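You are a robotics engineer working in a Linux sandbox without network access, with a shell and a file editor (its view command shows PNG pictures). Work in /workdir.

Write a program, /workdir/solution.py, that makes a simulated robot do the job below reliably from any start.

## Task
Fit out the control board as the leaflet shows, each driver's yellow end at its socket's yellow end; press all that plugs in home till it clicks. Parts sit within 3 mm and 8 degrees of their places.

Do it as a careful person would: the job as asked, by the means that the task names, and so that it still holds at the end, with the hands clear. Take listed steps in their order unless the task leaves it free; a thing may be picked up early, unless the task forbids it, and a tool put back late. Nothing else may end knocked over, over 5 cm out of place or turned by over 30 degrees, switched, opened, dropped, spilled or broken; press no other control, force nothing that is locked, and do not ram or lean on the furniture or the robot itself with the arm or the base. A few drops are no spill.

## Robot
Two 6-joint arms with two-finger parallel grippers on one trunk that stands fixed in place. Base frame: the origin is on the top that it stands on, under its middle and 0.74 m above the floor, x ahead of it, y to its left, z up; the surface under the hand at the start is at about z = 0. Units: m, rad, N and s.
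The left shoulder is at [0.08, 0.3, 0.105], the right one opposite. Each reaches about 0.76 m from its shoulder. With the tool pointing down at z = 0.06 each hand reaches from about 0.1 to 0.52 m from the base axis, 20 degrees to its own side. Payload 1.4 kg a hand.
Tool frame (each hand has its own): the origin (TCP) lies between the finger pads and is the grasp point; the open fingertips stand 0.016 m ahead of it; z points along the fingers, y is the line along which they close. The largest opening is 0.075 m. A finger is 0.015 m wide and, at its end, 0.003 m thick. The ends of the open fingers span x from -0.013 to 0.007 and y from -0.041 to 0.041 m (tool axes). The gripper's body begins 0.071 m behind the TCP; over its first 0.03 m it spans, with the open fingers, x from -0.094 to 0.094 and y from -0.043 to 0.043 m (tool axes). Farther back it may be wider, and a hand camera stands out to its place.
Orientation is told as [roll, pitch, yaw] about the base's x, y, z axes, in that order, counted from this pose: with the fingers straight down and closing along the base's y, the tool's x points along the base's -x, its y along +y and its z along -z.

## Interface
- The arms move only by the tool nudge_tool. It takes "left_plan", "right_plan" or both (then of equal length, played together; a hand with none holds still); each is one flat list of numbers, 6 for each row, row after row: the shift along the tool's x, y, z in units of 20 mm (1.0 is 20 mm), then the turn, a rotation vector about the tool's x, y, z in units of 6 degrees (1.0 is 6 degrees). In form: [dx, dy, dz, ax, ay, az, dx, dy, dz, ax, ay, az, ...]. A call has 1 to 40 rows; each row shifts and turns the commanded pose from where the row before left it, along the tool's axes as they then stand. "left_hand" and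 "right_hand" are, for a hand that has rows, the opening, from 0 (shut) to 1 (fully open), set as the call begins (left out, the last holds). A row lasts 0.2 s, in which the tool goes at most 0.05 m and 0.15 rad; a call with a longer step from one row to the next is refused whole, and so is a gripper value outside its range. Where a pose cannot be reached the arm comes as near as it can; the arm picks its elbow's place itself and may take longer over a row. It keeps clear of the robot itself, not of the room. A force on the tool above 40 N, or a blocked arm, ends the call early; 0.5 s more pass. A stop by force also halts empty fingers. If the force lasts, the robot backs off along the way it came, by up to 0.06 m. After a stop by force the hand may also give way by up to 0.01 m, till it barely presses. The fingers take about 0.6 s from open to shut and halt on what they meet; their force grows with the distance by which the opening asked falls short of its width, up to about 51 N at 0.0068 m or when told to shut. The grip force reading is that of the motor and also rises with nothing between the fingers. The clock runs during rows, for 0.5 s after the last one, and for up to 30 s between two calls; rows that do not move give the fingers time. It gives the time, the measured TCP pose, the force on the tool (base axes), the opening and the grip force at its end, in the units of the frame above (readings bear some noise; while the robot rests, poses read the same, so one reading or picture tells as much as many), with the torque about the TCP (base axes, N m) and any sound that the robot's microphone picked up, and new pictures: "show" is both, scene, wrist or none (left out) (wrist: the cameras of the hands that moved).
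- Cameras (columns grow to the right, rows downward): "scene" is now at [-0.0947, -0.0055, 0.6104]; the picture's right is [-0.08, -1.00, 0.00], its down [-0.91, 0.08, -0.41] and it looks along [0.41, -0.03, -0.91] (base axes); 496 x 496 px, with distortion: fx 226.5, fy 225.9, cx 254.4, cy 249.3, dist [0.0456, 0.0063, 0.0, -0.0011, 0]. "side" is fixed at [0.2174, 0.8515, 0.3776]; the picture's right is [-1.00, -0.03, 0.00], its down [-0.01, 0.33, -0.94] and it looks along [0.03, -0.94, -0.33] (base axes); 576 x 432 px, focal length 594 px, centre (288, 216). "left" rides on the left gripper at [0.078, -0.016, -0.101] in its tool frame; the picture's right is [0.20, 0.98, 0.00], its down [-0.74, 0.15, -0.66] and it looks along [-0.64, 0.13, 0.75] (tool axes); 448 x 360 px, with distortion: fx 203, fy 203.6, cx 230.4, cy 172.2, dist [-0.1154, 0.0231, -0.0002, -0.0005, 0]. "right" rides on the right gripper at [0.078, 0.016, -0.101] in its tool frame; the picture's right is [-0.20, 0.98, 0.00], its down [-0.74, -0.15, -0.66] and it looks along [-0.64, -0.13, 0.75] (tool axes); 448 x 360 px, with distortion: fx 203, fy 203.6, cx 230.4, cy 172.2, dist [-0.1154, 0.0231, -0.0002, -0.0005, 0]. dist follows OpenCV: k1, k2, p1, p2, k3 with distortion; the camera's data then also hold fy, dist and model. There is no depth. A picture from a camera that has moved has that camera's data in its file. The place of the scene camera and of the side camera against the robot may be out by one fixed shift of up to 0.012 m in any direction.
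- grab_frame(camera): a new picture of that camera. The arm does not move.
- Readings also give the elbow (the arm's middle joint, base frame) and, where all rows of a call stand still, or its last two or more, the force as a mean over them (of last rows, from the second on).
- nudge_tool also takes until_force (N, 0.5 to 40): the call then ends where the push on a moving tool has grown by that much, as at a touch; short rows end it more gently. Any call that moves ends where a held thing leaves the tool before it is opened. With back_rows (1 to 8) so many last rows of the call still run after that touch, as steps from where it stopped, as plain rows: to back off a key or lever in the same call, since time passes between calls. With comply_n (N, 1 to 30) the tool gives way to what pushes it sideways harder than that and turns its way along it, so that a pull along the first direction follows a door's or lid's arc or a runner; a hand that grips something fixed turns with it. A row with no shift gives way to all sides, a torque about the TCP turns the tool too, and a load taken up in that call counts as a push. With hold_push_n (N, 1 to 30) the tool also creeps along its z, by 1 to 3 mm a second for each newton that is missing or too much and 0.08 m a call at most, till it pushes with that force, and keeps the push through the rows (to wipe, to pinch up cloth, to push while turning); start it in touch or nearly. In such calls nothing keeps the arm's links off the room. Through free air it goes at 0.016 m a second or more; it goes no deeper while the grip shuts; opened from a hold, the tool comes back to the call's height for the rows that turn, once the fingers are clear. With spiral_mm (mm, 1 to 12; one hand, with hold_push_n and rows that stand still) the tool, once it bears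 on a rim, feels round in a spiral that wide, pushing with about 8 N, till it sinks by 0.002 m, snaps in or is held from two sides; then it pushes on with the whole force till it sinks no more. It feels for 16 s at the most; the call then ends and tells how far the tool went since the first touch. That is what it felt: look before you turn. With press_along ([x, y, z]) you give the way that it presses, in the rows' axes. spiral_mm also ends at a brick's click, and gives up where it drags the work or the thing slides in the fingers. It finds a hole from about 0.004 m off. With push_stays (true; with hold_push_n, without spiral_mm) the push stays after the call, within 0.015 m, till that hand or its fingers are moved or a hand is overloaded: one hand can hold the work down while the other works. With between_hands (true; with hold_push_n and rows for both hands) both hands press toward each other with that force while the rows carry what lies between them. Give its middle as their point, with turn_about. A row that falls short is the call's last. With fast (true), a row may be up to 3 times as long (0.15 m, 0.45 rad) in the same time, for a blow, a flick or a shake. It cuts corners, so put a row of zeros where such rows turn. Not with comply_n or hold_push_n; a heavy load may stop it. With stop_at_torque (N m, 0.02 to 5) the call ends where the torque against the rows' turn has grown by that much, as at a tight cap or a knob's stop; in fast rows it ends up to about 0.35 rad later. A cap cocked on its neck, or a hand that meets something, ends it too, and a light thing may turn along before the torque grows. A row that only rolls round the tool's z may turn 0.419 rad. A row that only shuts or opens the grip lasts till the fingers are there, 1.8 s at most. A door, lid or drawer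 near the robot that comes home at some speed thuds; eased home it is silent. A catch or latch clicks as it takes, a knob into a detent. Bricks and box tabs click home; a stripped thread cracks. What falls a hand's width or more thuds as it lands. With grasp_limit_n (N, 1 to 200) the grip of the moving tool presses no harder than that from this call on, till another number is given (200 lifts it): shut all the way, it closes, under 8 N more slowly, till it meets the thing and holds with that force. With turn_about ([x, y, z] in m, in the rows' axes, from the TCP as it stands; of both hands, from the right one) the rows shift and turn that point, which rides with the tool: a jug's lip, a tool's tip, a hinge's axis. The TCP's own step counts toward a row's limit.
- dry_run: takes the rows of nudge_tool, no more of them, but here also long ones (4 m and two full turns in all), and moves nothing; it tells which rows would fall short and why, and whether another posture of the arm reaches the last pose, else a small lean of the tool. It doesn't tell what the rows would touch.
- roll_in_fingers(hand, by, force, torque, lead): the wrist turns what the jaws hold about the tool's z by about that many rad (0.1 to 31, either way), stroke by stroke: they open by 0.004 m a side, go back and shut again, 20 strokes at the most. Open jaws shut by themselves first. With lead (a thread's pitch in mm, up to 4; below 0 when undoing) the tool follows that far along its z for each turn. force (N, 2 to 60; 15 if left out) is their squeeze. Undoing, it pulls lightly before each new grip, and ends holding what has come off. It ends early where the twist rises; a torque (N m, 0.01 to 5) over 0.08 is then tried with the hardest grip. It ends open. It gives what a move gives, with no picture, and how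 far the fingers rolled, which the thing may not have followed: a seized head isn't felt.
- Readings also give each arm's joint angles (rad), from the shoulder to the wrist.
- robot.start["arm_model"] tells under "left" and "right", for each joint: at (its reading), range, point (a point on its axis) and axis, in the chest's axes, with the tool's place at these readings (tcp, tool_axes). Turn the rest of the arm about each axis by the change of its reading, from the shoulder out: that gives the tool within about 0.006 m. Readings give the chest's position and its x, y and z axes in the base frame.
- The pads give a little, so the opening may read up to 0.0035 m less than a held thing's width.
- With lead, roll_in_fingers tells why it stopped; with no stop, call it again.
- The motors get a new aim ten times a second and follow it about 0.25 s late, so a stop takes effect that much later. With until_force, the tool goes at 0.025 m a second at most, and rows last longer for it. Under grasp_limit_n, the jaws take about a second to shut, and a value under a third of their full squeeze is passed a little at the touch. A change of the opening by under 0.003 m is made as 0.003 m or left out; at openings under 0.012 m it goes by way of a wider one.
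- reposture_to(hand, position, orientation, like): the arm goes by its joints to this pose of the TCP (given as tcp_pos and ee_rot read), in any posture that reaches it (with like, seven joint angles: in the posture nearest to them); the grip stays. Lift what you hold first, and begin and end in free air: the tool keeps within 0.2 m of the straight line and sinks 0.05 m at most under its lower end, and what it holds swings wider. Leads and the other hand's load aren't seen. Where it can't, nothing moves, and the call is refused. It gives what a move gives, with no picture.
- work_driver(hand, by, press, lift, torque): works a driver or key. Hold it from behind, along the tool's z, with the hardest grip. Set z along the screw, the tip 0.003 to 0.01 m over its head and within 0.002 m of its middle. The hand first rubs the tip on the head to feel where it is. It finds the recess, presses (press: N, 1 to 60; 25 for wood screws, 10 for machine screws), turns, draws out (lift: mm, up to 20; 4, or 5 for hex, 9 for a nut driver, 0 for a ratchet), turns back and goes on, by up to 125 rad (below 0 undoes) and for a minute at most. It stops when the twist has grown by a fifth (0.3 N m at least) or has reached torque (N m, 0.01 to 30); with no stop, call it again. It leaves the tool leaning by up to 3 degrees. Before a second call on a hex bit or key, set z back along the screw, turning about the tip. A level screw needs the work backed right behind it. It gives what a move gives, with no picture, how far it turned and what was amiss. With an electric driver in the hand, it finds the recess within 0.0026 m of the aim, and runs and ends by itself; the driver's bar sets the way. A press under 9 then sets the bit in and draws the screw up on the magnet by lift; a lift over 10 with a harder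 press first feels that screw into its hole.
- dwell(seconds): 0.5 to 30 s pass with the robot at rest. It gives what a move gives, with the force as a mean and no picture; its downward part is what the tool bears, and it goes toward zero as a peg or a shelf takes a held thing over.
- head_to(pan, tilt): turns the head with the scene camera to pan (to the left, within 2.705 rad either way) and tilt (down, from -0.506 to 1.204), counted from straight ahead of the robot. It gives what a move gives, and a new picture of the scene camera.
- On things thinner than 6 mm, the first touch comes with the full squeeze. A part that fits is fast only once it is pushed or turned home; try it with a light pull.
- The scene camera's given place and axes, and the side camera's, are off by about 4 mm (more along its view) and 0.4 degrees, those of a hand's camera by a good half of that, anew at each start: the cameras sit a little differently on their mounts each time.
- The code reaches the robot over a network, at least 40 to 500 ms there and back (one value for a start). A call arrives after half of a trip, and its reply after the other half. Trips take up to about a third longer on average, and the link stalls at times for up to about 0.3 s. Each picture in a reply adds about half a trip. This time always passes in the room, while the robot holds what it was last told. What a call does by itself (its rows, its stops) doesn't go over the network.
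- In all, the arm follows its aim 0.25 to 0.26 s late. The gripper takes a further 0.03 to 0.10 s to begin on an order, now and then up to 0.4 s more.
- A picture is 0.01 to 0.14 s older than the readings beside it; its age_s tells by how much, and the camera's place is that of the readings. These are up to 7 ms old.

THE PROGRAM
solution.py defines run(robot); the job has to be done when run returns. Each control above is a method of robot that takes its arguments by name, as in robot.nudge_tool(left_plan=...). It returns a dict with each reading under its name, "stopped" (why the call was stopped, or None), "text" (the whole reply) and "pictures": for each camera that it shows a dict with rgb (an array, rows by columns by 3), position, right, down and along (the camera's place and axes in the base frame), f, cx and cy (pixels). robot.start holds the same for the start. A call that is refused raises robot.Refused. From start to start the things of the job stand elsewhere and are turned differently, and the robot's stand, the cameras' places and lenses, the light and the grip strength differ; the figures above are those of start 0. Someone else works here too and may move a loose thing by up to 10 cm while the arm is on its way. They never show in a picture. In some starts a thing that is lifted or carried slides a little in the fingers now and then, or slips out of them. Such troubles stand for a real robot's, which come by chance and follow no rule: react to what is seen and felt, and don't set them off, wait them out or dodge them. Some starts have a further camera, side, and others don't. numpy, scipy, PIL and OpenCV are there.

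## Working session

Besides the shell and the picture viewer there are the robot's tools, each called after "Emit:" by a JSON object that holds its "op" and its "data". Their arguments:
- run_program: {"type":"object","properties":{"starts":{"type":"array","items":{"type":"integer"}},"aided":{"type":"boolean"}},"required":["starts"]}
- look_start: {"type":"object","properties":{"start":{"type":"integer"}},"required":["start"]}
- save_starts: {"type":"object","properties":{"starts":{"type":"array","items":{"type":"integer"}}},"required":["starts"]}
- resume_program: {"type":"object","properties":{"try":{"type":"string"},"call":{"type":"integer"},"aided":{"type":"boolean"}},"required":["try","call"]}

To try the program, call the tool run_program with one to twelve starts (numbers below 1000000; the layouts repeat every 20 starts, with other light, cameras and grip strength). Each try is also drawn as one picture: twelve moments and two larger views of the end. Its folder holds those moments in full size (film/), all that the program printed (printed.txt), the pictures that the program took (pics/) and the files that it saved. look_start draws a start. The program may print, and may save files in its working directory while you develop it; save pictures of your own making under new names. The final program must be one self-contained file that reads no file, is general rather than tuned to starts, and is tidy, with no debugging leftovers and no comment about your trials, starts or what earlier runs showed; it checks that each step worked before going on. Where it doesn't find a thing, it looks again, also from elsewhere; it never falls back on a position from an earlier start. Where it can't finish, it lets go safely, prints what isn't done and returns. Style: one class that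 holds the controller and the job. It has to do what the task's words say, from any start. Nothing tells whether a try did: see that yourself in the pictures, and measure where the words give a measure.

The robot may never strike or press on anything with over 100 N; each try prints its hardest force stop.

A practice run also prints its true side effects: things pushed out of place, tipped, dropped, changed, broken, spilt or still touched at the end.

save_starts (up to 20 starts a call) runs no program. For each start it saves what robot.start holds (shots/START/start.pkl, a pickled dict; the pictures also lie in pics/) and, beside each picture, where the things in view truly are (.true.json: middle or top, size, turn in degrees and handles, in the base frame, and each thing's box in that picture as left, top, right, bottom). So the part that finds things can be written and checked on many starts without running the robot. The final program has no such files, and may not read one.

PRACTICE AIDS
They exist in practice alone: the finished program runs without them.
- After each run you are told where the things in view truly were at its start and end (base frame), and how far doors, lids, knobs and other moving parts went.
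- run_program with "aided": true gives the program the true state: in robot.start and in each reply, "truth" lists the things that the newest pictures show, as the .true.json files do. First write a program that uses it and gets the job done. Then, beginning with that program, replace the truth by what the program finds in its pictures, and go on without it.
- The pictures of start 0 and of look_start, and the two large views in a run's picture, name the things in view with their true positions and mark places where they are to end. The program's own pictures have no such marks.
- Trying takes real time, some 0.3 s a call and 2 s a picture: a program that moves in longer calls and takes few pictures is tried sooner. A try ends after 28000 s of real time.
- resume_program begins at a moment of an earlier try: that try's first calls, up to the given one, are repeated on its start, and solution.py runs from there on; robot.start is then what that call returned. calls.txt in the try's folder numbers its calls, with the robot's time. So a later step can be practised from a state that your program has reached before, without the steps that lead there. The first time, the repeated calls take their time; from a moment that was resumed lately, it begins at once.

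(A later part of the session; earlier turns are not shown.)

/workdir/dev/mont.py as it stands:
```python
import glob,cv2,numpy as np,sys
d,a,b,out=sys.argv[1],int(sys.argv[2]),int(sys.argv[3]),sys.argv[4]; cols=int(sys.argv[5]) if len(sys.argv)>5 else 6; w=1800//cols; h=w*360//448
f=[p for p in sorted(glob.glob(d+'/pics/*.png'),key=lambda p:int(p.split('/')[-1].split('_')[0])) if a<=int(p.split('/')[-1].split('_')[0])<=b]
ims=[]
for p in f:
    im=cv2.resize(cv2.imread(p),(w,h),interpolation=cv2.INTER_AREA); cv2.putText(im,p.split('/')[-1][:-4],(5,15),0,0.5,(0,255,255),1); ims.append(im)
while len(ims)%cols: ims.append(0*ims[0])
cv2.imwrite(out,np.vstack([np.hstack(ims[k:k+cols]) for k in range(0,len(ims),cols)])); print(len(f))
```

Emit:
{"op": "run_program", "data": {"starts": [180,181,184,185,186,190,192,197,199,193,183,187]}}

```text
start 180: the program ran to its end; ended at 2287 s after 1406 calls; force stops 0; side effects: none; picture: runs/037_start180/film.png
truly, at the start (base frame, m): control board middle [0.248, -0.03, 0.03], turned 163.0 degrees; fan bridge middle [0.382, -0.28, 0.029], turned -72.0 degrees; axis driver module middle [0.199, 0.319, 0.017], turned 88.0 degrees; axis driver module middle [0.347, 0.221, 0.017], turned -110.0 degrees; axis driver module middle [0.188, 0.164, 0.017], turned 136.0 degrees; axis driver module middle [0.232, 0.29, 0.017], turned 90.0 degrees; extruder driver module middle [0.35, 0.343, 0.017], turned -101.0 degrees; blade fuse middle [0.222, -0.245, 0.011], turned 73.0 degrees; blade fuse middle [0.296, -0.297, 0.011], turned 169.0 degrees; blade fuse middle [0.228, -0.191, 0.011], turned -109.0 degrees; bed relay middle [0.405, 0.246, 0.023], turned 2.0 degrees; radio card middle [0.348, 0.187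, 0.033], turned -95.0 degrees; memory stick middle [0.237, -0.385, 0.02], turned -90.0 degrees; parts board middle [0.295, -0.305, 0.01], turned -90.0 degrees; parts board middle [0.293, 0.248, 0.01], turned -95.0 degrees; leaflet middle [0.565, -0.043, 0.133], turned -91.0 degrees
truly, at the end (base frame, m): control board middle [0.251, -0.027, 0.03], turned 161.0 degrees; fan bridge middle [0.243, -0.052, 0.066], turned -19.0 degrees; axis driver module middle [0.208, -0.041, 0.056], turned 161.0 degrees; axis driver module middle [0.311, -0.075, 0.056], turned 161.0 degrees; axis driver module middle [0.243, -0.052, 0.056], turned 161.0 degrees; axis driver module middle [0.277, -0.064, 0.056], turned 161.0 degrees; extruder driver module middle [0.174, -0.029, 0.056], turned 161.0 degrees; blade fuse middle [0.348, -0.014, 0.056], turned -19.0 degrees; blade fuse middle [0.318, -0.005, 0.056], turned -18.0 degrees; blade fuse middle [0.288, 0.005, 0.056], turned 162.0 degrees; bed relay middle [0.244, 0.02, 0.062], turned 161.0 degrees; radio card middle [0.197, 0.037, 0.065], turned 161.0 degrees; memory stick middle [0.198, 0.098, 0.022], turned 163.0 degrees; parts board middle [0.295, -0.305, 0.01], turned -90.0 degrees; parts board middle [0.293, 0.248, 0.01], turned -95.0 degrees
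the stick sits askew in the fingers
the left hand is held off the stick
the stick does not go in
the stick sits askew in the fingers
the stick sits askew in the fingers
All parts are fitted.

start 181: the program ran to its end; ended at 1895 s after 1124 calls; force stops 0; side effects: none; picture: runs/037_start181/film.png
truly, at the start (base frame, m): control board middle [0.366, -0.05, 0.03], turned 10.0 degrees; fan bridge middle [0.517, -0.367, 0.025], turned -51.0 degrees; axis driver module middle [0.248, 0.265, 0.011], turned -176.0 degrees; axis driver module middle [0.519, 0.347, 0.011], turned 53.0 degrees; axis driver module middle [0.362, 0.16, 0.017], turned 169.0 degrees; axis driver module middle [0.468, 0.123, 0.008], turned -74.0 degrees; extruder driver module middle [0.552, 0.167, 0.012], turned 4.0 degrees; blade fuse middle [0.374, -0.261, 0.011], turned -104.0 degrees; blade fuse middle [0.356, -0.421, 0.011], turned -20.0 degrees; blade fuse middle [0.29, -0.202, 0.011], turned -179.0 degrees; bed relay middle [0.482, 0.25, 0.023], turned 22.0 degrees; radio card middle [0.452, 0.204, 0.033], turned -84.0 degrees; memory stick middle [0.337, -0.382, 0.02], turned -89.0 degrees; parts board middle [0.394, -0.302, 0.01], turned -89.0 degrees; parts board middle [0.387, 0.253, 0.01], turned -84.0 degrees; leaflet middle [0.668, -0.016, 0.133], turned -86.0 degrees
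truly, at the end (base frame, m): control board middle [0.366, -0.05, 0.03], turned 10.0 degrees; fan bridge middle [0.362, -0.024, 0.066], turned 10.0 degrees; axis driver module middle [0.291, -0.037, 0.056], turned 10.0 degrees; axis driver module middle [0.326, -0.031, 0.056], turned 10.0 degrees; axis driver module middle [0.362, -0.024, 0.056], turned 10.0 degrees; axis driver module middle [0.397, -0.018, 0.056], turned 10.0 degrees; extruder driver module middle [0.433, -0.013, 0.056], turned 10.0 degrees; blade fuse middle [0.286, -0.107, 0.056], turned 10.0 degrees; blade fuse middle [0.318, -0.101, 0.056], turned 10.0 degrees; bed relay middle [0.395, -0.089, 0.062], turned -171.0 degrees; radio card middle [0.444, -0.08, 0.065], turned -169.0 degrees; memory stick middle [0.472, -0.135, 0.021], turned 9.0 degrees; parts board middle [0.394, -0.302, 0.01], turned -90.0 degrees; parts board middle [0.386, 0.253, 0.01], turned -84.0 degrees
the right hand is held off the fuse
the left hand is held off the fuse
the left hand is held off the relay
the radio is not where it was
the right hand is held off the stick
All parts are fitted.

start 184: the program ran to its end; ended at 2209 s after 1195 calls; force stops 0; side effects: none; picture: runs/037_start184/film.png
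truly, at the start (base frame, m): control board middle [0.236, 0.016, 0.03], turned -7.0 degrees; fan bridge middle [0.357, -0.262, 0.029], turned -89.0 degrees; axis driver module middle [0.125, 0.368, 0.008], turned 17.0 degrees; axis driver module middle [0.409, 0.281, 0.017], turned -121.0 degrees; axis driver module middle [0.356, 0.408, 0.017], turned -79.0 degrees; axis driver module middle [0.226, 0.406, 0.017], turned -37.0 degrees; extruder driver module middle [0.348, 0.2, 0.016], turned -76.0 degrees; blade fuse middle [0.176, -0.218, 0.007], turned 171.0 degrees; blade fuse middle [0.427, -0.168, 0.007], turned 0.0 degrees; blade fuse middle [0.275, -0.219, 0.011], turned 176.0 degrees; bed relay middle [0.229, 0.269, 0.023], turned 112.0 degrees; radio card middle [0.36, 0.251, 0.033], turned -88.0 degrees; memory stick middle [0.246, -0.343, 0.02], turned -89.0 degrees; parts board middle [0.298, 0.304, 0.01], turned -88.0 degrees; parts board middle [0.302, -0.263, 0.01], turned -89.0 degrees; leaflet middle [0.574, 0.045, 0.133], turned -90.0 degrees
truly, at the end (base frame, m): control board middle [0.234, 0.014, 0.03], turned -8.0 degrees; fan bridge middle [0.238, 0.04, 0.066], turned 172.0 degrees; axis driver module middle [0.108, 0.381, 0.008], turned -57.0 degrees; axis driver module middle [0.238, 0.04, 0.056], turned -8.0 degrees; axis driver module middle [0.202, 0.045, 0.056], turned -8.0 degrees; axis driver module middle [0.166, 0.049, 0.056], turned -8.0 degrees; extruder driver module middle [0.309, 0.03, 0.056], turned -8.0 degrees; blade fuse middle [0.141, -0.017, 0.056], turned 172.0 degrees; blade fuse middle [0.173, -0.021, 0.056], turned -8.0 degrees; blade fuse middle [0.205, -0.025, 0.056], turned 172.0 degrees; bed relay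 middle [0.25, -0.032, 0.062], turned -8.0 degrees; radio card middle [0.3, -0.038, 0.065], turned 173.0 degrees; memory stick middle [0.311, -0.099, 0.022], turned 174.0 degrees; parts board middle [0.298, 0.304, 0.01], turned -88.0 degrees; parts board middle [0.302, -0.262, 0.01], turned -89.0 degrees
the right hand is held off the driver
the right hand is held off the driver
the left hand has missed the driver
the left hand falls short of its goal
the left hand falls short of its goal
the left hand falls short of its goal
the left hand falls short of its goal
the left hand falls short of its goal
the left hand falls short of its goal
the left hand falls short of its goal
the left hand falls short of its goal
the left hand falls short of its goal
the left hand falls short of its goal
the left hand falls short of its goal
no hand can take the driver
no hand can take the driver
the right hand is held off the fuse
the right hand has no room to take the stick
the right hand is held off the stick
no hand can take the driver
no hand can take the driver
no hand can take the driver
no hand can take the driver
no hand can take the driver
no hand can take the driver
no hand can take the driver
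no hand can take the driver
no hand can take the driver
no hand can take the driver
no hand can take the driver
no hand can take the driver
no hand can take the driver
no hand can take the driver
Not done: Z2 driver

start 185: the program ran to its end; ended at 1726 s after 971 calls; force stops 0; side effects: none; picture: runs/037_start185/film.png
truly, at the start (base frame, m): control board middle [0.302, 0.039, 0.03], turned 109.0 degrees; fan bridge middle [0.453, -0.35, 0.02], turned 78.0 degrees; axis driver module middle [0.233, 0.43, 0.011], turned 97.0 degrees; axis driver module middle [0.215, 0.326, 0.01], turned 158.0 degrees; axis driver module middle [0.459, 0.275, 0.017], turned -97.0 degrees; axis driver module middle [0.309, 0.294, 0.017], turned -164.0 degrees; extruder driver module middle [0.242, 0.231, 0.017], turned -60.0 degrees; blade fuse middle [0.342, -0.174, 0.011], turned 105.0 degrees; blade fuse middle [0.236, -0.248, 0.011], turned 11.0 degrees; blade fuse middle [0.244, -0.208, 0.011], turned -20.0 degrees; bed relay middle [0.392, 0.387, 0.023], turned 144.0 degrees; radio card middle [0.405, 0.25, 0.033], turned -90.0 degrees; memory stick middle [0.286, -0.343, 0.02], turned -88.0 degrees; parts board middle [0.345, 0.305, 0.01], turned -90.0 degrees; parts board middle [0.341, -0.261, 0.01], turned -88.0 degrees; leaflet middle [0.623, 0.045, 0.133], turned -92.0 degrees
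truly, at the end (base frame, m): control board middle [0.302, 0.039, 0.03], turned 109.0 degrees; fan bridge middle [0.278, 0.031, 0.066], turned 109.0 degrees; axis driver module middle [0.301, -0.038, 0.056], turned 109.0 degrees; axis driver module middle [0.289, -0.004, 0.056], turned 109.0 degrees; axis driver module middle [0.266, 0.064, 0.054], turned 109.0 degrees; axis driver module middle [0.277, 0.03, 0.056], turned 109.0 degrees; extruder driver module middle [0.253, 0.098, 0.056], turned 109.0 degrees; blade fuse middle [0.372, -0.03, 0.056], turned -71.0 degrees; blade fuse middle [0.361, 0.0, 0.056], turned 110.0 degrees; blade fuse middle [0.35, 0.03, 0.056], turned 110.0 degrees; bed relay middle [0.335, 0.074, 0.062], turned 110.0 degrees; radio card middle [0.318, 0.121, 0.066], turned -71.0 degrees; memory stick middle [0.368, 0.157, 0.022], turned -71.0 degrees; parts board middle [0.345, 0.305, 0.01], turned -90.0 degrees; parts board middle [0.341, -0.261, 0.01], turned -88.0 degrees
the left hand is held off the fuse
All parts are fitted.

start 186: the program ran to its end; ended at 1991 s after 1300 calls; force stops 0; side effects: none; picture: runs/037_start186/film.png
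truly, at the start (base frame, m): control board middle [0.298, 0.109, 0.03], turned -18.0 degrees; fan bridge middle [0.411, -0.214, 0.025], turned -84.0 degrees; axis driver module middle [0.182, 0.49, 0.011], turned 18.0 degrees; axis driver module middle [0.399, 0.312, 0.017], turned -75.0 degrees; axis driver module middle [0.303, 0.276, 0.017], turned 160.0 degrees; axis driver module middle [0.183, 0.34, 0.017], turned -48.0 degrees; extruder driver module middle [0.267, 0.301, 0.017], turned -85.0 degrees; blade fuse middle [0.161, -0.181, 0.002], turned -129.0 degrees; blade fuse middle [0.269, -0.238, 0.011], turned -115.0 degrees; blade fuse middle [0.298, -0.058, 0.002], turned 41.0 degrees; bed relay middle [0.364, 0.362, 0.023], turned 7.0 degrees; radio card middle [0.355, 0.3, 0.033], turned -90.0 degrees; memory stick middle [0.237, -0.285, 0.02], turned -90.0 degrees; parts board middle [0.295, 0.355, 0.01], turned -90.0 degrees; parts board middle [0.295, -0.205, 0.01], turned -90.0 degrees; leaflet middle [0.568, 0.052, 0.133], turned -92.0 degrees
truly, at the end (base frame, m): control board middle [0.297, 0.108, 0.03], turned -19.0 degrees; fan bridge middle [0.306, 0.132, 0.066], turned -19.0 degrees; axis driver module middle [0.237, 0.156, 0.056], turned -19.0 degrees; axis driver module middle [0.271, 0.144, 0.056], turned -19.0 degrees; axis driver module middle [0.34, 0.121, 0.056], turned -19.0 degrees; axis driver module middle [0.305, 0.132, 0.056], turned -19.0 degrees; extruder driver module middle [0.374, 0.109, 0.056], turned -19.0 degrees; blade fuse middle [0.2, 0.096, 0.056], turned -19.0 degrees; blade fuse middle [0.23, 0.085, 0.056], turned -18.0 degrees; blade fuse middle [0.261, 0.075, 0.056], turned 161.0 degrees; bed relay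 middle [0.304, 0.06, 0.062], turned -18.0 degrees; radio card middle [0.352, 0.044, 0.065], turned -18.0 degrees; memory stick middle [0.35, -0.017, 0.022], turned -18.0 degrees; parts board middle [0.295, 0.355, 0.01], turned -90.0 degrees; parts board middle [0.295, -0.205, 0.01], turned -90.0 degrees
All parts are fitted.

start 190: the program ran to its end; ended at 1666 s after 1039 calls; force stops 0; side effects: none; picture: runs/037_start190/film.png
truly, at the start (base frame, m): control board middle [0.365, -0.015, 0.03], turned -90.0 degrees; fan bridge middle [0.371, -0.183, 0.025], turned 179.0 degrees; axis driver module middle [0.215, 0.338, 0.013], turned 120.0 degrees; axis driver module middle [0.237, 0.159, 0.017], turned -177.0 degrees; axis driver module middle [0.357, 0.352, 0.017], turned -58.0 degrees; axis driver module middle [0.483, 0.186, 0.01], turned -23.0 degrees; extruder driver module middle [0.373, 0.272, 0.017], turned -22.0 degrees; blade fuse middle [0.267, -0.252, 0.011], turned -54.0 degrees; blade fuse middle [0.359, -0.269, 0.011], turned -172.0 degrees; blade fuse middle [0.319, -0.242, 0.011], turned -149.0 degrees; bed relay middle [0.359, 0.203, 0.023], turned -75.0 degrees; radio card middle [0.405, 0.2, 0.033], turned -90.0 degrees; memory stick middle [0.287, -0.385, 0.02], turned -90.0 degrees; parts board middle [0.345, 0.255, 0.01], turned -90.0 degrees; parts board middle [0.345, -0.305, 0.01], turned -90.0 degrees; leaflet middle [0.62, -0.009, 0.133], turned -89.0 degrees
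truly, at the end (base frame, m): control board middle [0.363, -0.015, 0.03], turned -91.0 degrees; fan bridge middle [0.389, -0.015, 0.066], turned -91.0 degrees; axis driver module middle [0.39, 0.021, 0.056], turned -91.0 degrees; axis driver module middle [0.389, -0.015, 0.056], turned -91.0 degrees; axis driver module middle [0.389, -0.051, 0.056], turned -91.0 degrees; axis driver module middle [0.39, 0.057, 0.056], turned -91.0 degrees; extruder driver module middle [0.388, -0.087, 0.056], turned -91.0 degrees; blade fuse middle [0.321, 0.074, 0.056], turned 90.0 degrees; blade fuse middle [0.321, 0.042, 0.056], turned 90.0 degrees; blade fuse middle [0.321, 0.01, 0.056], turned 90.0 degrees; bed relay middle [0.32, -0.036, 0.062], turned -91.0 degrees; radio card middle [0.319, -0.086, 0.065], turned -90.0 degrees; memory stick middle [0.261, -0.103, 0.022], turned 89.0 degrees; parts board middle [0.345, -0.305, 0.01], turned -90.0 degrees; parts board middle [0.345, 0.255, 0.01], turned -90.0 degrees
the right hand has missed the radio
the right hand has missed the radio
the bridge has slipped out of the fingers
All parts are fitted.

start 192: the program ran to its end; ended at 1767 s after 1045 calls; force stops 0; side effects: none; picture: runs/037_start192/film.png
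truly, at the start (base frame, m): control board middle [0.338, -0.081, 0.03], turned 89.0 degrees; fan bridge middle [0.428, -0.411, 0.029], turned 110.0 degrees; axis driver module middle [0.256, 0.229, 0.017], turned 78.0 degrees; axis driver module middle [0.273, 0.318, 0.008], turned -40.0 degrees; axis driver module middle [0.218, 0.144, 0.011], turned -161.0 degrees; axis driver module middle [0.385, 0.208, 0.017], turned 138.0 degrees; extruder driver module middle [0.345, 0.299, 0.017], turned 133.0 degrees; blade fuse middle [0.223, -0.323, 0.002], turned -155.0 degrees; blade fuse middle [0.319, -0.373, 0.011], turned -123.0 degrees; blade fuse middle [0.335, -0.267, 0.011], turned -178.0 degrees; bed relay middle [0.446, 0.306, 0.023], turned 65.0 degrees; radio card middle [0.408, 0.151, 0.033], turned -87.0 degrees; memory stick middle [0.298, -0.441, 0.02], turned -96.0 degrees; parts board middle [0.364, -0.367, 0.01], turned -96.0 degrees; parts board middle [0.346, 0.203, 0.01], turned -87.0 degrees; leaflet middle [0.619, -0.073, 0.133], turned -90.0 degrees
truly, at the end (base frame, m): control board middle [0.338, -0.081, 0.03], turned 89.0 degrees; fan bridge middle [0.312, -0.081, 0.066], turned -91.0 degrees; axis driver module middle [0.311, -0.153, 0.056], turned 89.0 degrees; axis driver module middle [0.313, -0.045, 0.056], turned 89.0 degrees; axis driver module middle [0.312, -0.081, 0.056], turned 89.0 degrees; axis driver module middle [0.311, -0.117, 0.056], turned 89.0 degrees; extruder driver module middle [0.313, -0.009, 0.056], turned 89.0 degrees; bed relay middle [0.381, -0.06, 0.062], turned 90.0 degrees; radio card middle [0.382, -0.01, 0.065], turned -90.0 degrees; memory stick middle [0.44, 0.007, 0.022], turned 89.0 degrees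; parts board middle [0.364, -0.367, 0.01], turned -96.0 degrees; parts board middle [0.346, 0.203, 0.01], turned -87.0 degrees
the right hand has missed the fuse
All parts are fitted.

start 197: the program ran to its end; ended at 2250 s after 1217 calls; force stops 0; side effects: none; picture: runs/037_start197/film.png
truly, at the start (base frame, m): control board middle [0.315, -0.015, 0.03], turned -90.0 degrees; fan bridge middle [0.371, -0.397, 0.025], turned -121.0 degrees; axis driver module middle [0.143, 0.327, 0.008], turned 64.0 degrees; axis driver module middle [0.167, 0.14, 0.011], turned -136.0 degrees; axis driver module middle [0.339, 0.339, 0.017], turned 138.0 degrees; axis driver module middle [0.381, 0.341, 0.017], turned -149.0 degrees; extruder driver module middle [0.256, 0.277, 0.017], turned -133.0 degrees; blade fuse middle [0.17, -0.166, 0.002], turned -103.0 degrees; blade fuse middle [0.271, -0.383, 0.011], turned 170.0 degrees; blade fuse middle [0.25, -0.216, 0.011], turned -138.0 degrees; bed relay middle [0.453, 0.216, 0.017], turned -15.0 degrees; radio card middle [0.355, 0.2, 0.033], turned -90.0 degrees; memory stick middle [0.233, -0.413, 0.02], turned -96.0 degrees; parts board middle [0.295, 0.255, 0.01], turned -90.0 degrees; parts board middle [0.3, -0.34, 0.01], turned -96.0 degrees; leaflet middle [0.577, -0.034, 0.133], turned -89.0 degrees
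truly, at the end (base frame, m): control board middle [0.368, -0.035, 0.03], turned -98.0 degrees; fan bridge middle [0.393, -0.039, 0.066], turned 82.0 degrees; axis driver module middle [0.389, -0.074, 0.056], turned -98.0 degrees; axis driver module middle [0.403, 0.033, 0.056], turned -98.0 degrees; axis driver module middle [0.398, -0.003, 0.056], turned -98.0 degrees; axis driver module middle [0.393, -0.039, 0.056], turned -98.0 degrees; extruder driver module middle [0.384, -0.11, 0.056], turned -98.0 degrees; blade fuse middle [0.336, 0.058, 0.056], turned -97.0 degrees; blade fuse middle [0.332, 0.026, 0.056], turned 84.0 degrees; blade fuse middle [0.328, -0.006, 0.056], turned 81.0 degrees; bed relay middle [0.322, -0.051, 0.062], turned -97.0 degrees; radio card middle [0.315, -0.101, 0.065], turned -97.0 degrees; memory stick middle [0.256, -0.111, 0.022], turned 83.0 degrees; parts board middle [0.3, -0.34, 0.01], turned -96.0 degrees; parts board middle [0.295, 0.255, 0.01], turned -90.0 degrees
the control board has been moved
the right hand has no room to take the driver
the right hand is held off the driver
the right hand is held off the fuse
the left hand is held off the fuse
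the fuse is not where it was
the fuse is not where it was
All parts are fitted.

start 199: the program ran to its end; ended at 1534 s after 1031 calls; force stops 0; side effects: none; picture: runs/037_start199/film.png
truly, at the start (base frame, m): control board middle [0.281, -0.071, 0.03], turned -36.0 degrees; fan bridge middle [0.392, -0.43, 0.025], turned -57.0 degrees; axis driver module middle [0.183, 0.334, 0.01], turned 98.0 degrees; axis driver module middle [0.247, 0.322, 0.012], turned 90.0 degrees; axis driver module middle [0.386, 0.303, 0.017], turned 149.0 degrees; axis driver module middle [0.184, 0.158, 0.017], turned 175.0 degrees; extruder driver module middle [0.398, 0.193, 0.017], turned 177.0 degrees; blade fuse middle [0.275, -0.328, 0.011], turned 21.0 degrees; blade fuse middle [0.302, -0.271, 0.011], turned -86.0 degrees; blade fuse middle [0.266, -0.28, 0.011], turned 120.0 degrees; bed relay middle [0.244, 0.111, 0.023], turned -87.0 degrees; radio card middle [0.355, 0.15, 0.033], turned -90.0 degrees; memory stick middle [0.237, -0.435, 0.02], turned -90.0 degrees; parts board middle [0.295, -0.355, 0.01], turned -90.0 degrees; parts board middle [0.295, 0.205, 0.01], turned -90.0 degrees; leaflet middle [0.573, -0.08, 0.133], turned -89.0 degrees
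truly, at the end (base frame, m): control board middle [0.28, -0.071, 0.03], turned -36.0 degrees; fan bridge middle [0.296, -0.051, 0.066], turned -36.0 degrees; axis driver module middle [0.325, -0.072, 0.056], turned -36.0 degrees; axis driver module middle [0.267, -0.029, 0.056], turned -36.0 degrees; axis driver module middle [0.296, -0.051, 0.056], turned -36.0 degrees; axis driver module middle [0.238, -0.008, 0.056], turned -36.0 degrees; extruder driver module middle [0.354, -0.093, 0.056], turned -36.0 degrees; blade fuse middle [0.184, -0.054, 0.056], turned 144.0 degrees; blade fuse middle [0.21, -0.073, 0.056], turned -35.0 degrees; blade fuse middle [0.235, -0.092, 0.056], turned -36.0 degrees; bed relay middle [0.272, -0.119, 0.062], turned 143.0 degrees; radio card middle [0.313, -0.149, 0.065], turned -36.0 degrees; memory stick middle [0.293, -0.206, 0.022], turned -36.0 degrees; parts board middle [0.295, -0.355, 0.01], turned -90.0 degrees; parts board middle [0.295, 0.205, 0.01], turned -90.0 degrees; leaflet middle [0.573, -0.08, 0.133], turned -89.0 degrees
the right hand is held off the driver
the right hand is held off the stick
All parts are fitted.

start 193: the program ran to its end; ended at 2566 s after 1505 calls; force stops 0; side effects: none; picture: runs/037_start193/film.png
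truly, at the start (base frame, m): control board middle [0.397, 0.116, 0.03], turned -166.0 degrees; fan bridge middle [0.515, -0.23, 0.029], turned -85.0 degrees; axis driver module middle [0.255, 0.361, 0.011], turned -162.0 degrees; axis driver module middle [0.471, 0.344, 0.017], turned 37.0 degrees; axis driver module middle [0.377, 0.321, 0.017], turned 10.0 degrees; axis driver module middle [0.423, 0.382, 0.017], turned -61.0 degrees; extruder driver module middle [0.381, 0.476, 0.011], turned 59.0 degrees; blade fuse middle [0.33, -0.104, 0.011], turned -55.0 degrees; blade fuse middle [0.461, -0.248, 0.011], turned 65.0 degrees; blade fuse middle [0.313, -0.053, 0.002], turned 155.0 degrees; bed relay middle [0.526, 0.437, 0.02], turned 0.0 degrees; radio card middle [0.455, 0.3, 0.033], turned -90.0 degrees; memory stick middle [0.349, -0.297, 0.02], turned -86.0 degrees; parts board middle [0.395, 0.355, 0.01], turned -90.0 degrees; parts board middle [0.401, -0.213, 0.01], turned -86.0 degrees; leaflet middle [0.676, 0.102, 0.133], turned -89.0 degrees
truly, at the end (base frame, m): control board middle [0.399, 0.123, 0.03], turned -170.0 degrees; fan bridge middle [0.404, 0.097, 0.066], turned -169.0 degrees; axis driver module middle [0.368, 0.091, 0.056], turned -170.0 degrees; axis driver module middle [0.475, 0.11, 0.056], turned -170.0 degrees; axis driver module middle [0.439, 0.103, 0.056], turned -170.0 degrees; axis driver module middle [0.404, 0.097, 0.056], turned -170.0 degrees; extruder driver module middle [0.333, 0.084, 0.056], turned -170.0 degrees; blade fuse middle [0.478, 0.181, 0.056], turned 11.0 degrees; blade fuse middle [0.447, 0.175, 0.056], turned 11.0 degrees; blade fuse middle [0.415, 0.17, 0.056], turned 10.0 degrees; bed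 relay middle [0.37, 0.161, 0.062], turned 10.0 degrees; radio card middle [0.321, 0.153, 0.065], turned -169.0 degrees; memory stick middle [0.292, 0.206, 0.021], turned -168.0 degrees; parts board middle [0.395, 0.355, 0.01], turned -90.0 degrees; parts board middle [0.401, -0.213, 0.01], turned -86.0 degrees
the right hand is held off the driver
the left hand is held off the fuse
the left hand is held off the fuse
the stick does not go in
the left hand finds no clear way
the left hand finds no clear way
All parts are fitted.

start 183: the program ran to its end; ended at 2301 s after 1219 calls; force stops 0; side effects: none; picture: runs/037_start183/film.png
truly, at the start (base frame, m): control board middle [0.415, 0.135, 0.03], turned -90.0 degrees; fan bridge middle [0.494, -0.202, 0.025], turned -50.0 degrees; axis driver module middle [0.268, 0.553, 0.008], turned 19.0 degrees; axis driver module middle [0.45, 0.487, 0.017], turned -142.0 degrees; axis driver module middle [0.342, 0.435, 0.017], turned 60.0 degrees; axis driver module middle [0.381, 0.357, 0.017], turned 67.0 degrees; extruder driver module middle [0.262, 0.403, 0.011], turned 179.0 degrees; blade fuse middle [0.346, -0.021, 0.006], turned 90.0 degrees; blade fuse middle [0.356, -0.182, 0.011], turned 7.0 degrees; blade fuse middle [0.319, -0.098, 0.011], turned 139.0 degrees; bed relay middle [0.507, 0.403, 0.023], turned 2.0 degrees; radio card middle [0.449, 0.345, 0.033], turned -94.0 degrees; memory stick middle [0.337, -0.235, 0.02], turned -90.0 degrees; parts board middle [0.395, -0.155, 0.01], turned -90.0 degrees; parts board middle [0.393, 0.404, 0.01], turned -94.0 degrees
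truly, at the end (base frame, m): control board middle [0.415, 0.135, 0.03], turned -90.0 degrees; fan bridge middle [0.441, 0.135, 0.066], turned -90.0 degrees; axis driver module middle [0.441, 0.207, 0.056], turned -90.0 degrees; axis driver module middle [0.441, 0.099, 0.056], turned -90.0 degrees; axis driver module middle [0.441, 0.171, 0.056], turned -90.0 degrees; axis driver module middle [0.441, 0.135, 0.056], turned -90.0 degrees; extruder driver module middle [0.442, 0.063, 0.056], turned -90.0 degrees; blade fuse middle [0.371, 0.223, 0.056], turned -89.0 degrees; blade fuse middle [0.372, 0.191, 0.056], turned -89.0 degrees; blade fuse middle [0.372, 0.159, 0.056], turned 91.0 degrees; bed relay middle [0.372, 0.113, 0.062], turned 90.0 degrees; radio card middle [0.372, 0.063, 0.065], turned -89.0 degrees; memory stick middle [0.315, 0.045, 0.022], turned -90.0 degrees; parts board middle [0.394, 0.404, 0.01], turned -94.0 degrees; parts board middle [0.395, -0.155, 0.01], turned -90.0 degrees
the right hand is held off the driver
All parts are fitted.

start 187: the program ran to its end; ended at 2103 s after 1293 calls; force stops 0; side effects: none; picture: runs/037_start187/film.png
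truly, at the start (base frame, m): control board middle [0.359, -0.001, 0.03], turned -177.0 degrees; fan bridge middle [0.503, -0.27, 0.025], turned 75.0 degrees; axis driver module middle [0.235, 0.266, 0.008], turned -172.0 degrees; axis driver module middle [0.405, 0.227, 0.017], turned 28.0 degrees; axis driver module middle [0.404, 0.178, 0.017], turned 146.0 degrees; axis driver module middle [0.382, 0.373, 0.011], turned 132.0 degrees; extruder driver module middle [0.282, 0.155, 0.017], turned 37.0 degrees; blade fuse middle [0.307, -0.201, 0.011], turned -121.0 degrees; blade fuse middle [0.413, -0.363, 0.011], turned 33.0 degrees; blade fuse middle [0.281, -0.165, 0.002], turned -47.0 degrees; bed relay middle [0.532, 0.251, 0.018], turned 13.0 degrees; radio card middle [0.453, 0.196, 0.033], turned -92.0 degrees; memory stick middle [0.345, -0.384, 0.02], turned -89.0 degrees; parts board middle [0.402, -0.302, 0.01], turned -89.0 degrees; parts board middle [0.395, 0.253, 0.01], turned -92.0 degrees; leaflet middle [0.675, 0.016, 0.133], turned -91.0 degrees
truly, at the end (base frame, m): control board middle [0.359, -0.001, 0.03], turned -177.0 degrees; fan bridge middle [0.36, -0.027, 0.066], turned 2.0 degrees; axis driver module middle [0.432, -0.023, 0.056], turned -177.0 degrees; axis driver module middle [0.324, -0.028, 0.056], turned -177.0 degrees; axis driver module middle [0.396, -0.025, 0.056], turned -177.0 degrees; axis driver module middle [0.36, -0.027, 0.056], turned -177.0 degrees; extruder driver module middle [0.288, -0.03, 0.056], turned -177.0 degrees; blade fuse middle [0.445, 0.046, 0.056], turned 2.0 degrees; blade fuse middle [0.413, 0.045, 0.056], turned 3.0 degrees; blade fuse middle [0.381, 0.044, 0.056], turned -178.0 degrees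; bed relay middle [0.335, 0.041, 0.062], turned -178.0 degrees; radio card middle [0.285, 0.04, 0.065], turned -177.0 degrees; memory stick middle [0.264, 0.097, 0.022], turned -177.0 degrees; parts board middle [0.402, -0.302, 0.01], turned -89.0 degrees; parts board middle [0.395, 0.253, 0.01], turned -93.0 degrees
the left hand is held off the fuse
the left hand is held off the fuse
the left hand is held off the fuse
the left hand is held off the fuse
the left hand is held off the relay
the stick does not go in
the right hand has missed the stick
the right hand is held off the stick
the right hand is held off the bridge
All parts are fitted.
```

```bash
cd /workdir; cp solution.py dev/solution_037.py; python3 - <<'E'
import glob,cv2,numpy as np
rows=[]
for s in (181,192):
    f=sorted(glob.glob(f'runs/037_start{s}/pics/*.png'),key=lambda p:int(p.split('/')[-1].split('_')[0]))[-8:]
    ims=[]
    for p in f:
        im=cv2.resize(cv2.imread(p),(448,360)); cv2.putText(im,str(s)+' '+p.split('/')[-1][:-4],(5,15),0,0.5,(0,255,255),1); ims.append(im)
    rows+= [np.hstack(ims[:4]),np.hstack(ims[4:])]
cv2.imwrite('v/a.png',np.vstack(rows))
E
python3 dev/mont.py runs/037_start184 330 520 v/b.png 9
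```

```text
42
```

View /workdir/v/a.png

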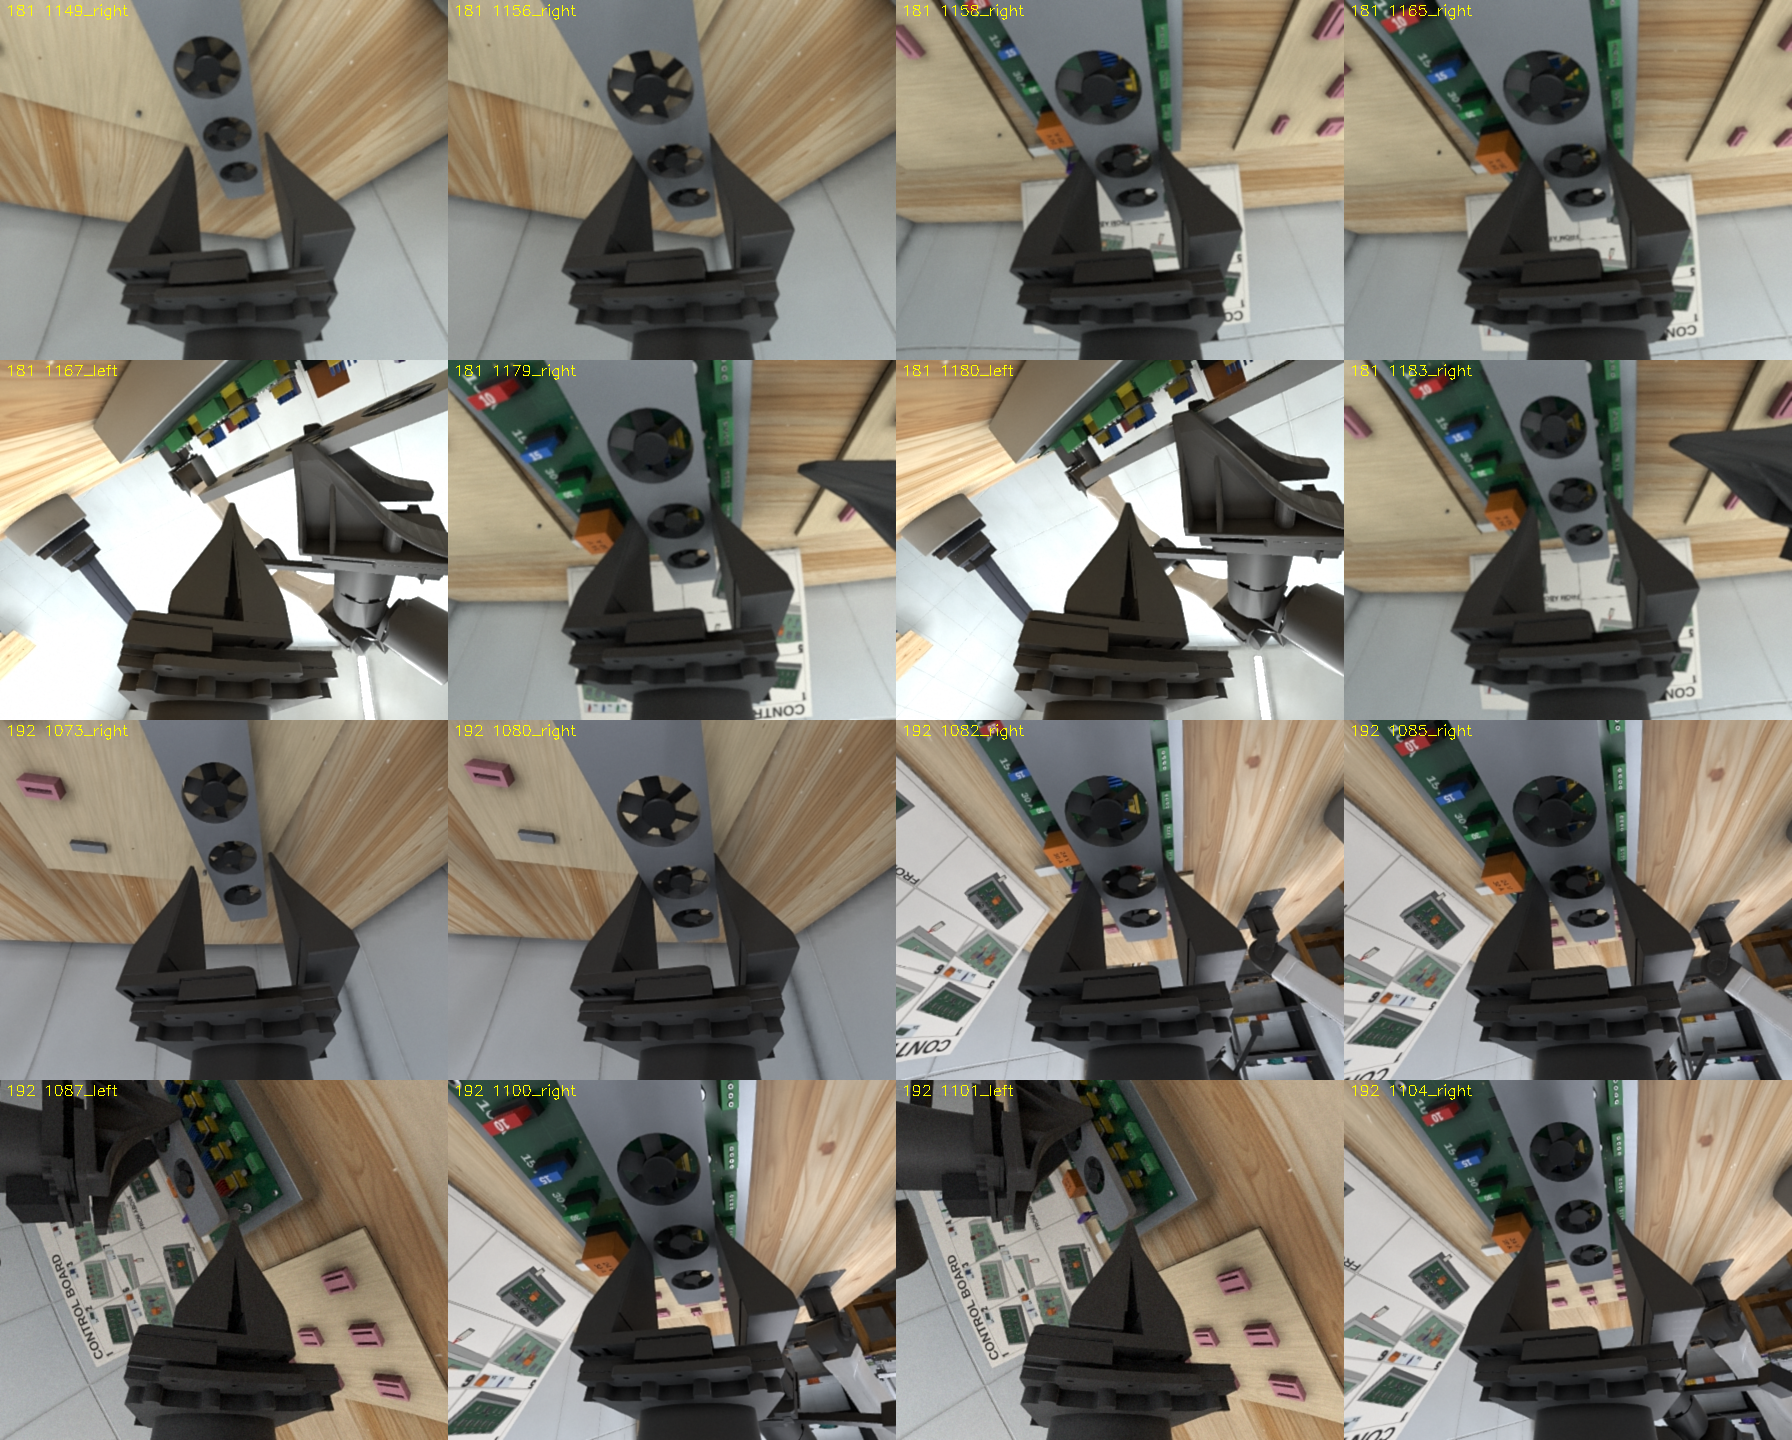

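View /workdir/v/b.png

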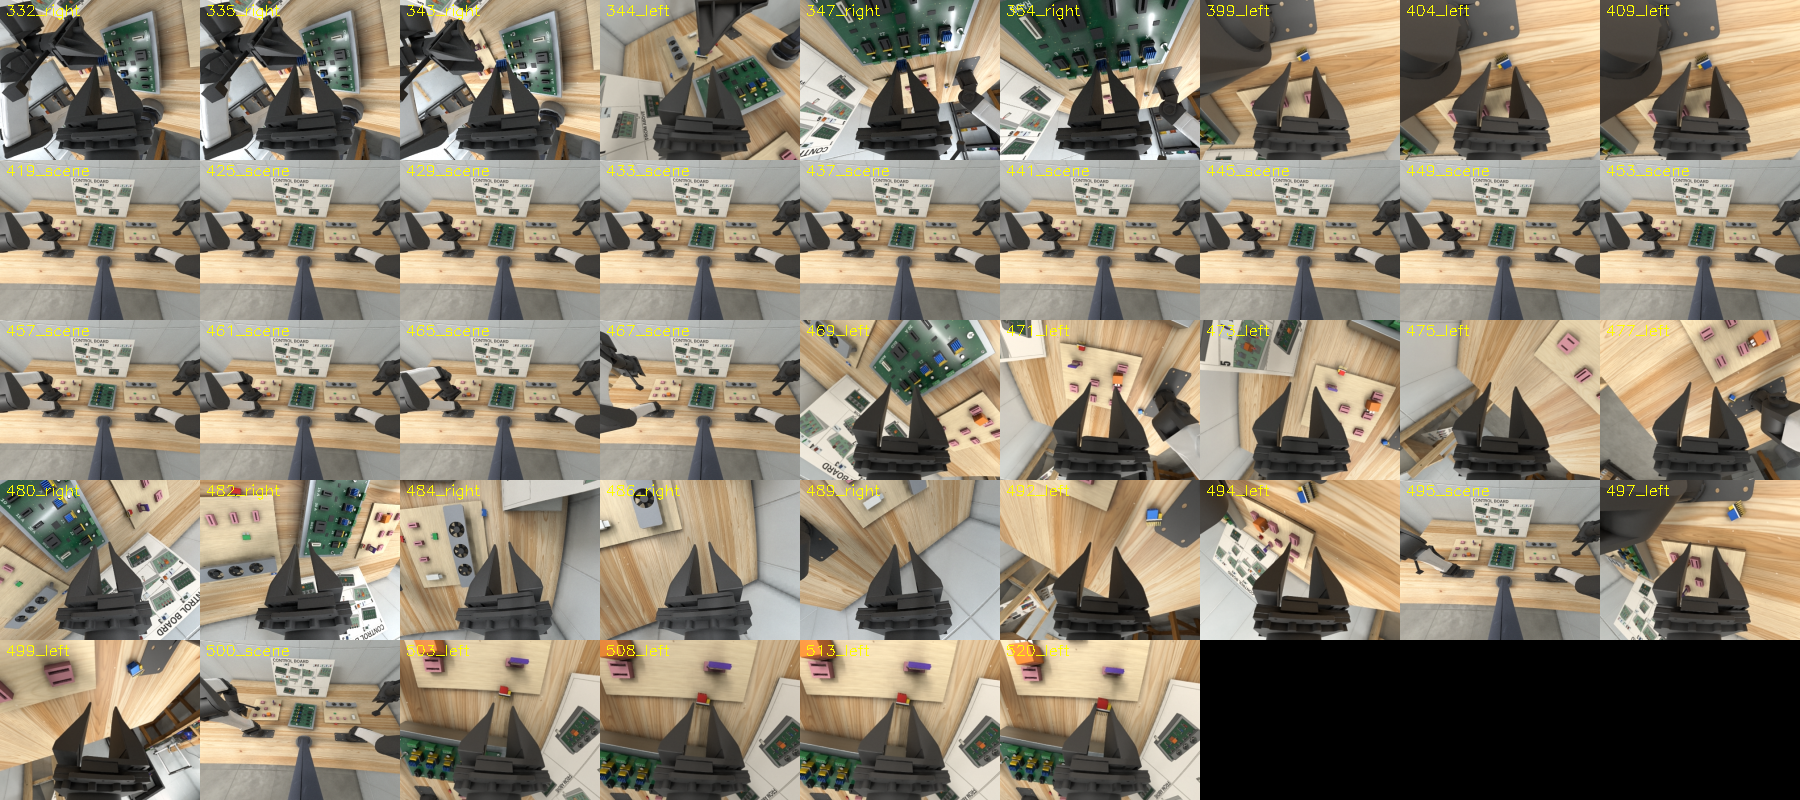

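```bash
cd /workdir; cmp solution.py runs/037_start187/solution.py && echo same; python3 - <<'E'
import glob
for s in (190,197):
    f=sorted(glob.glob(f'runs/037_start{s}/pics/*.png'),key=lambda p:int(p.split('/')[-1].split('_')[0]))
    print(s,[p.split('/')[-1][:-4] for p in f if 'scene' in p],f[-1])
E
python3 dev/mont.py runs/037_start190 1030 1200 v/a.png 7
```

```text
same
190 ['000_scene', '004_scene', '819_scene', '842_scene', '1034_scene', '1036_scene'] runs/037_start190/pics/1096_right.png
197 ['000_scene', '004_scene', '114_scene', '116_scene', '135_scene', '141_scene', '395_scene', '602_scene', '811_scene', '836_scene', '853_scene', '1187_scene'] runs/037_start197/pics/1276_right.png
22
```

View /workdir/v/a.png

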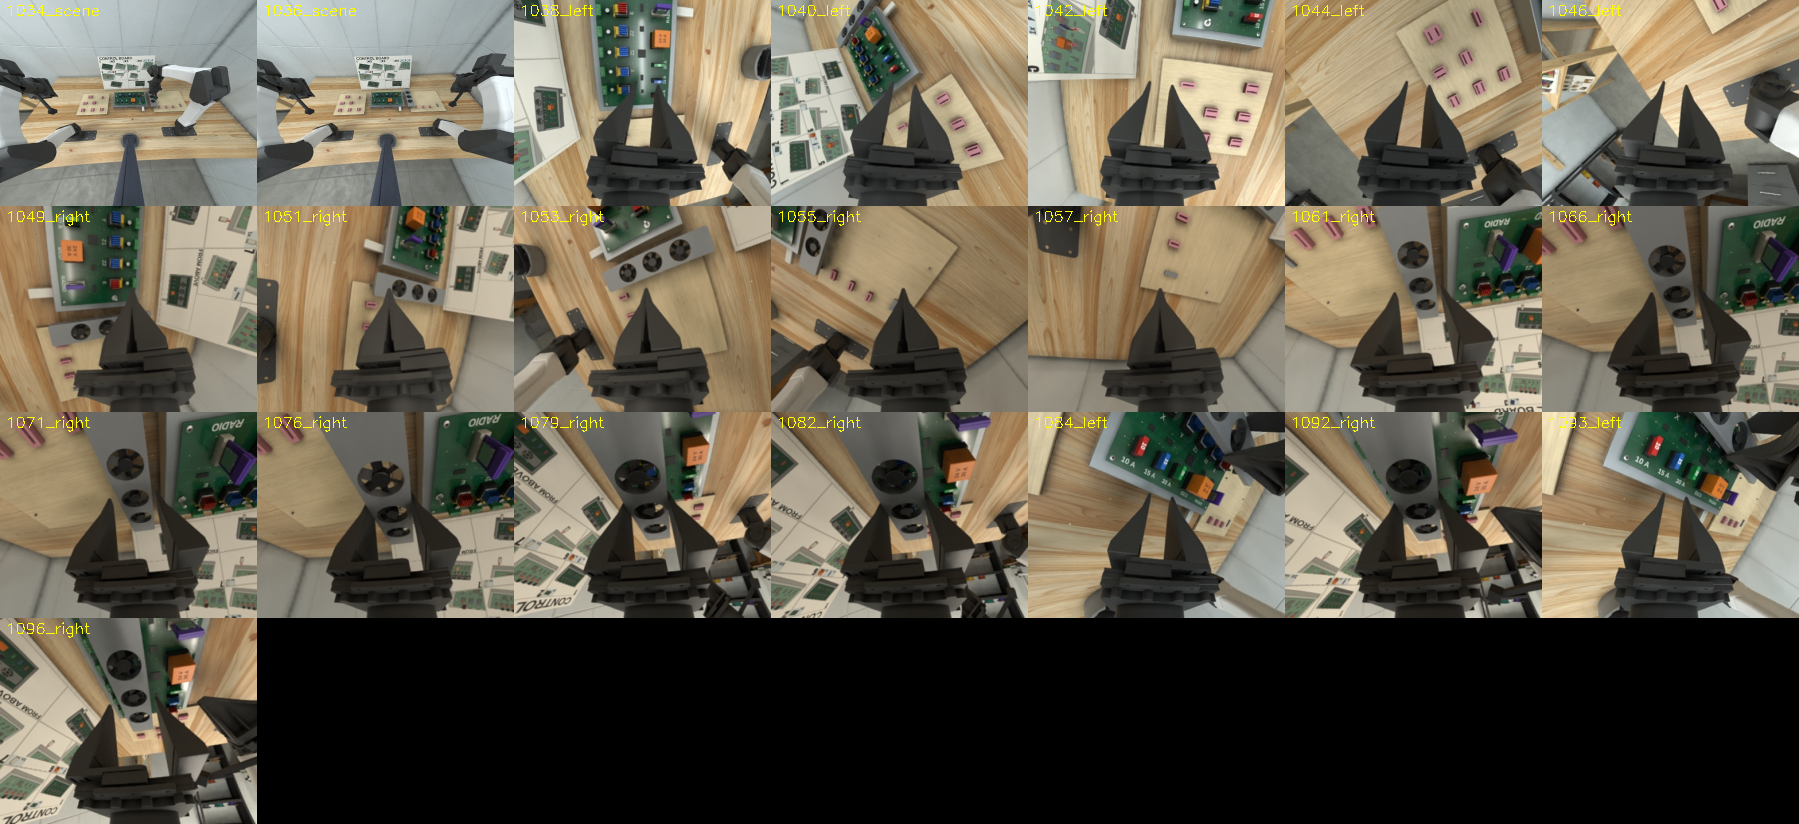

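```bash
cd /workdir; python3 dev/mont.py runs/037_start197 795 890 v/a.png 8; python3 dev/mont.py runs/037_start197 95 120 v/b.png 6
```

```text
27
10
```

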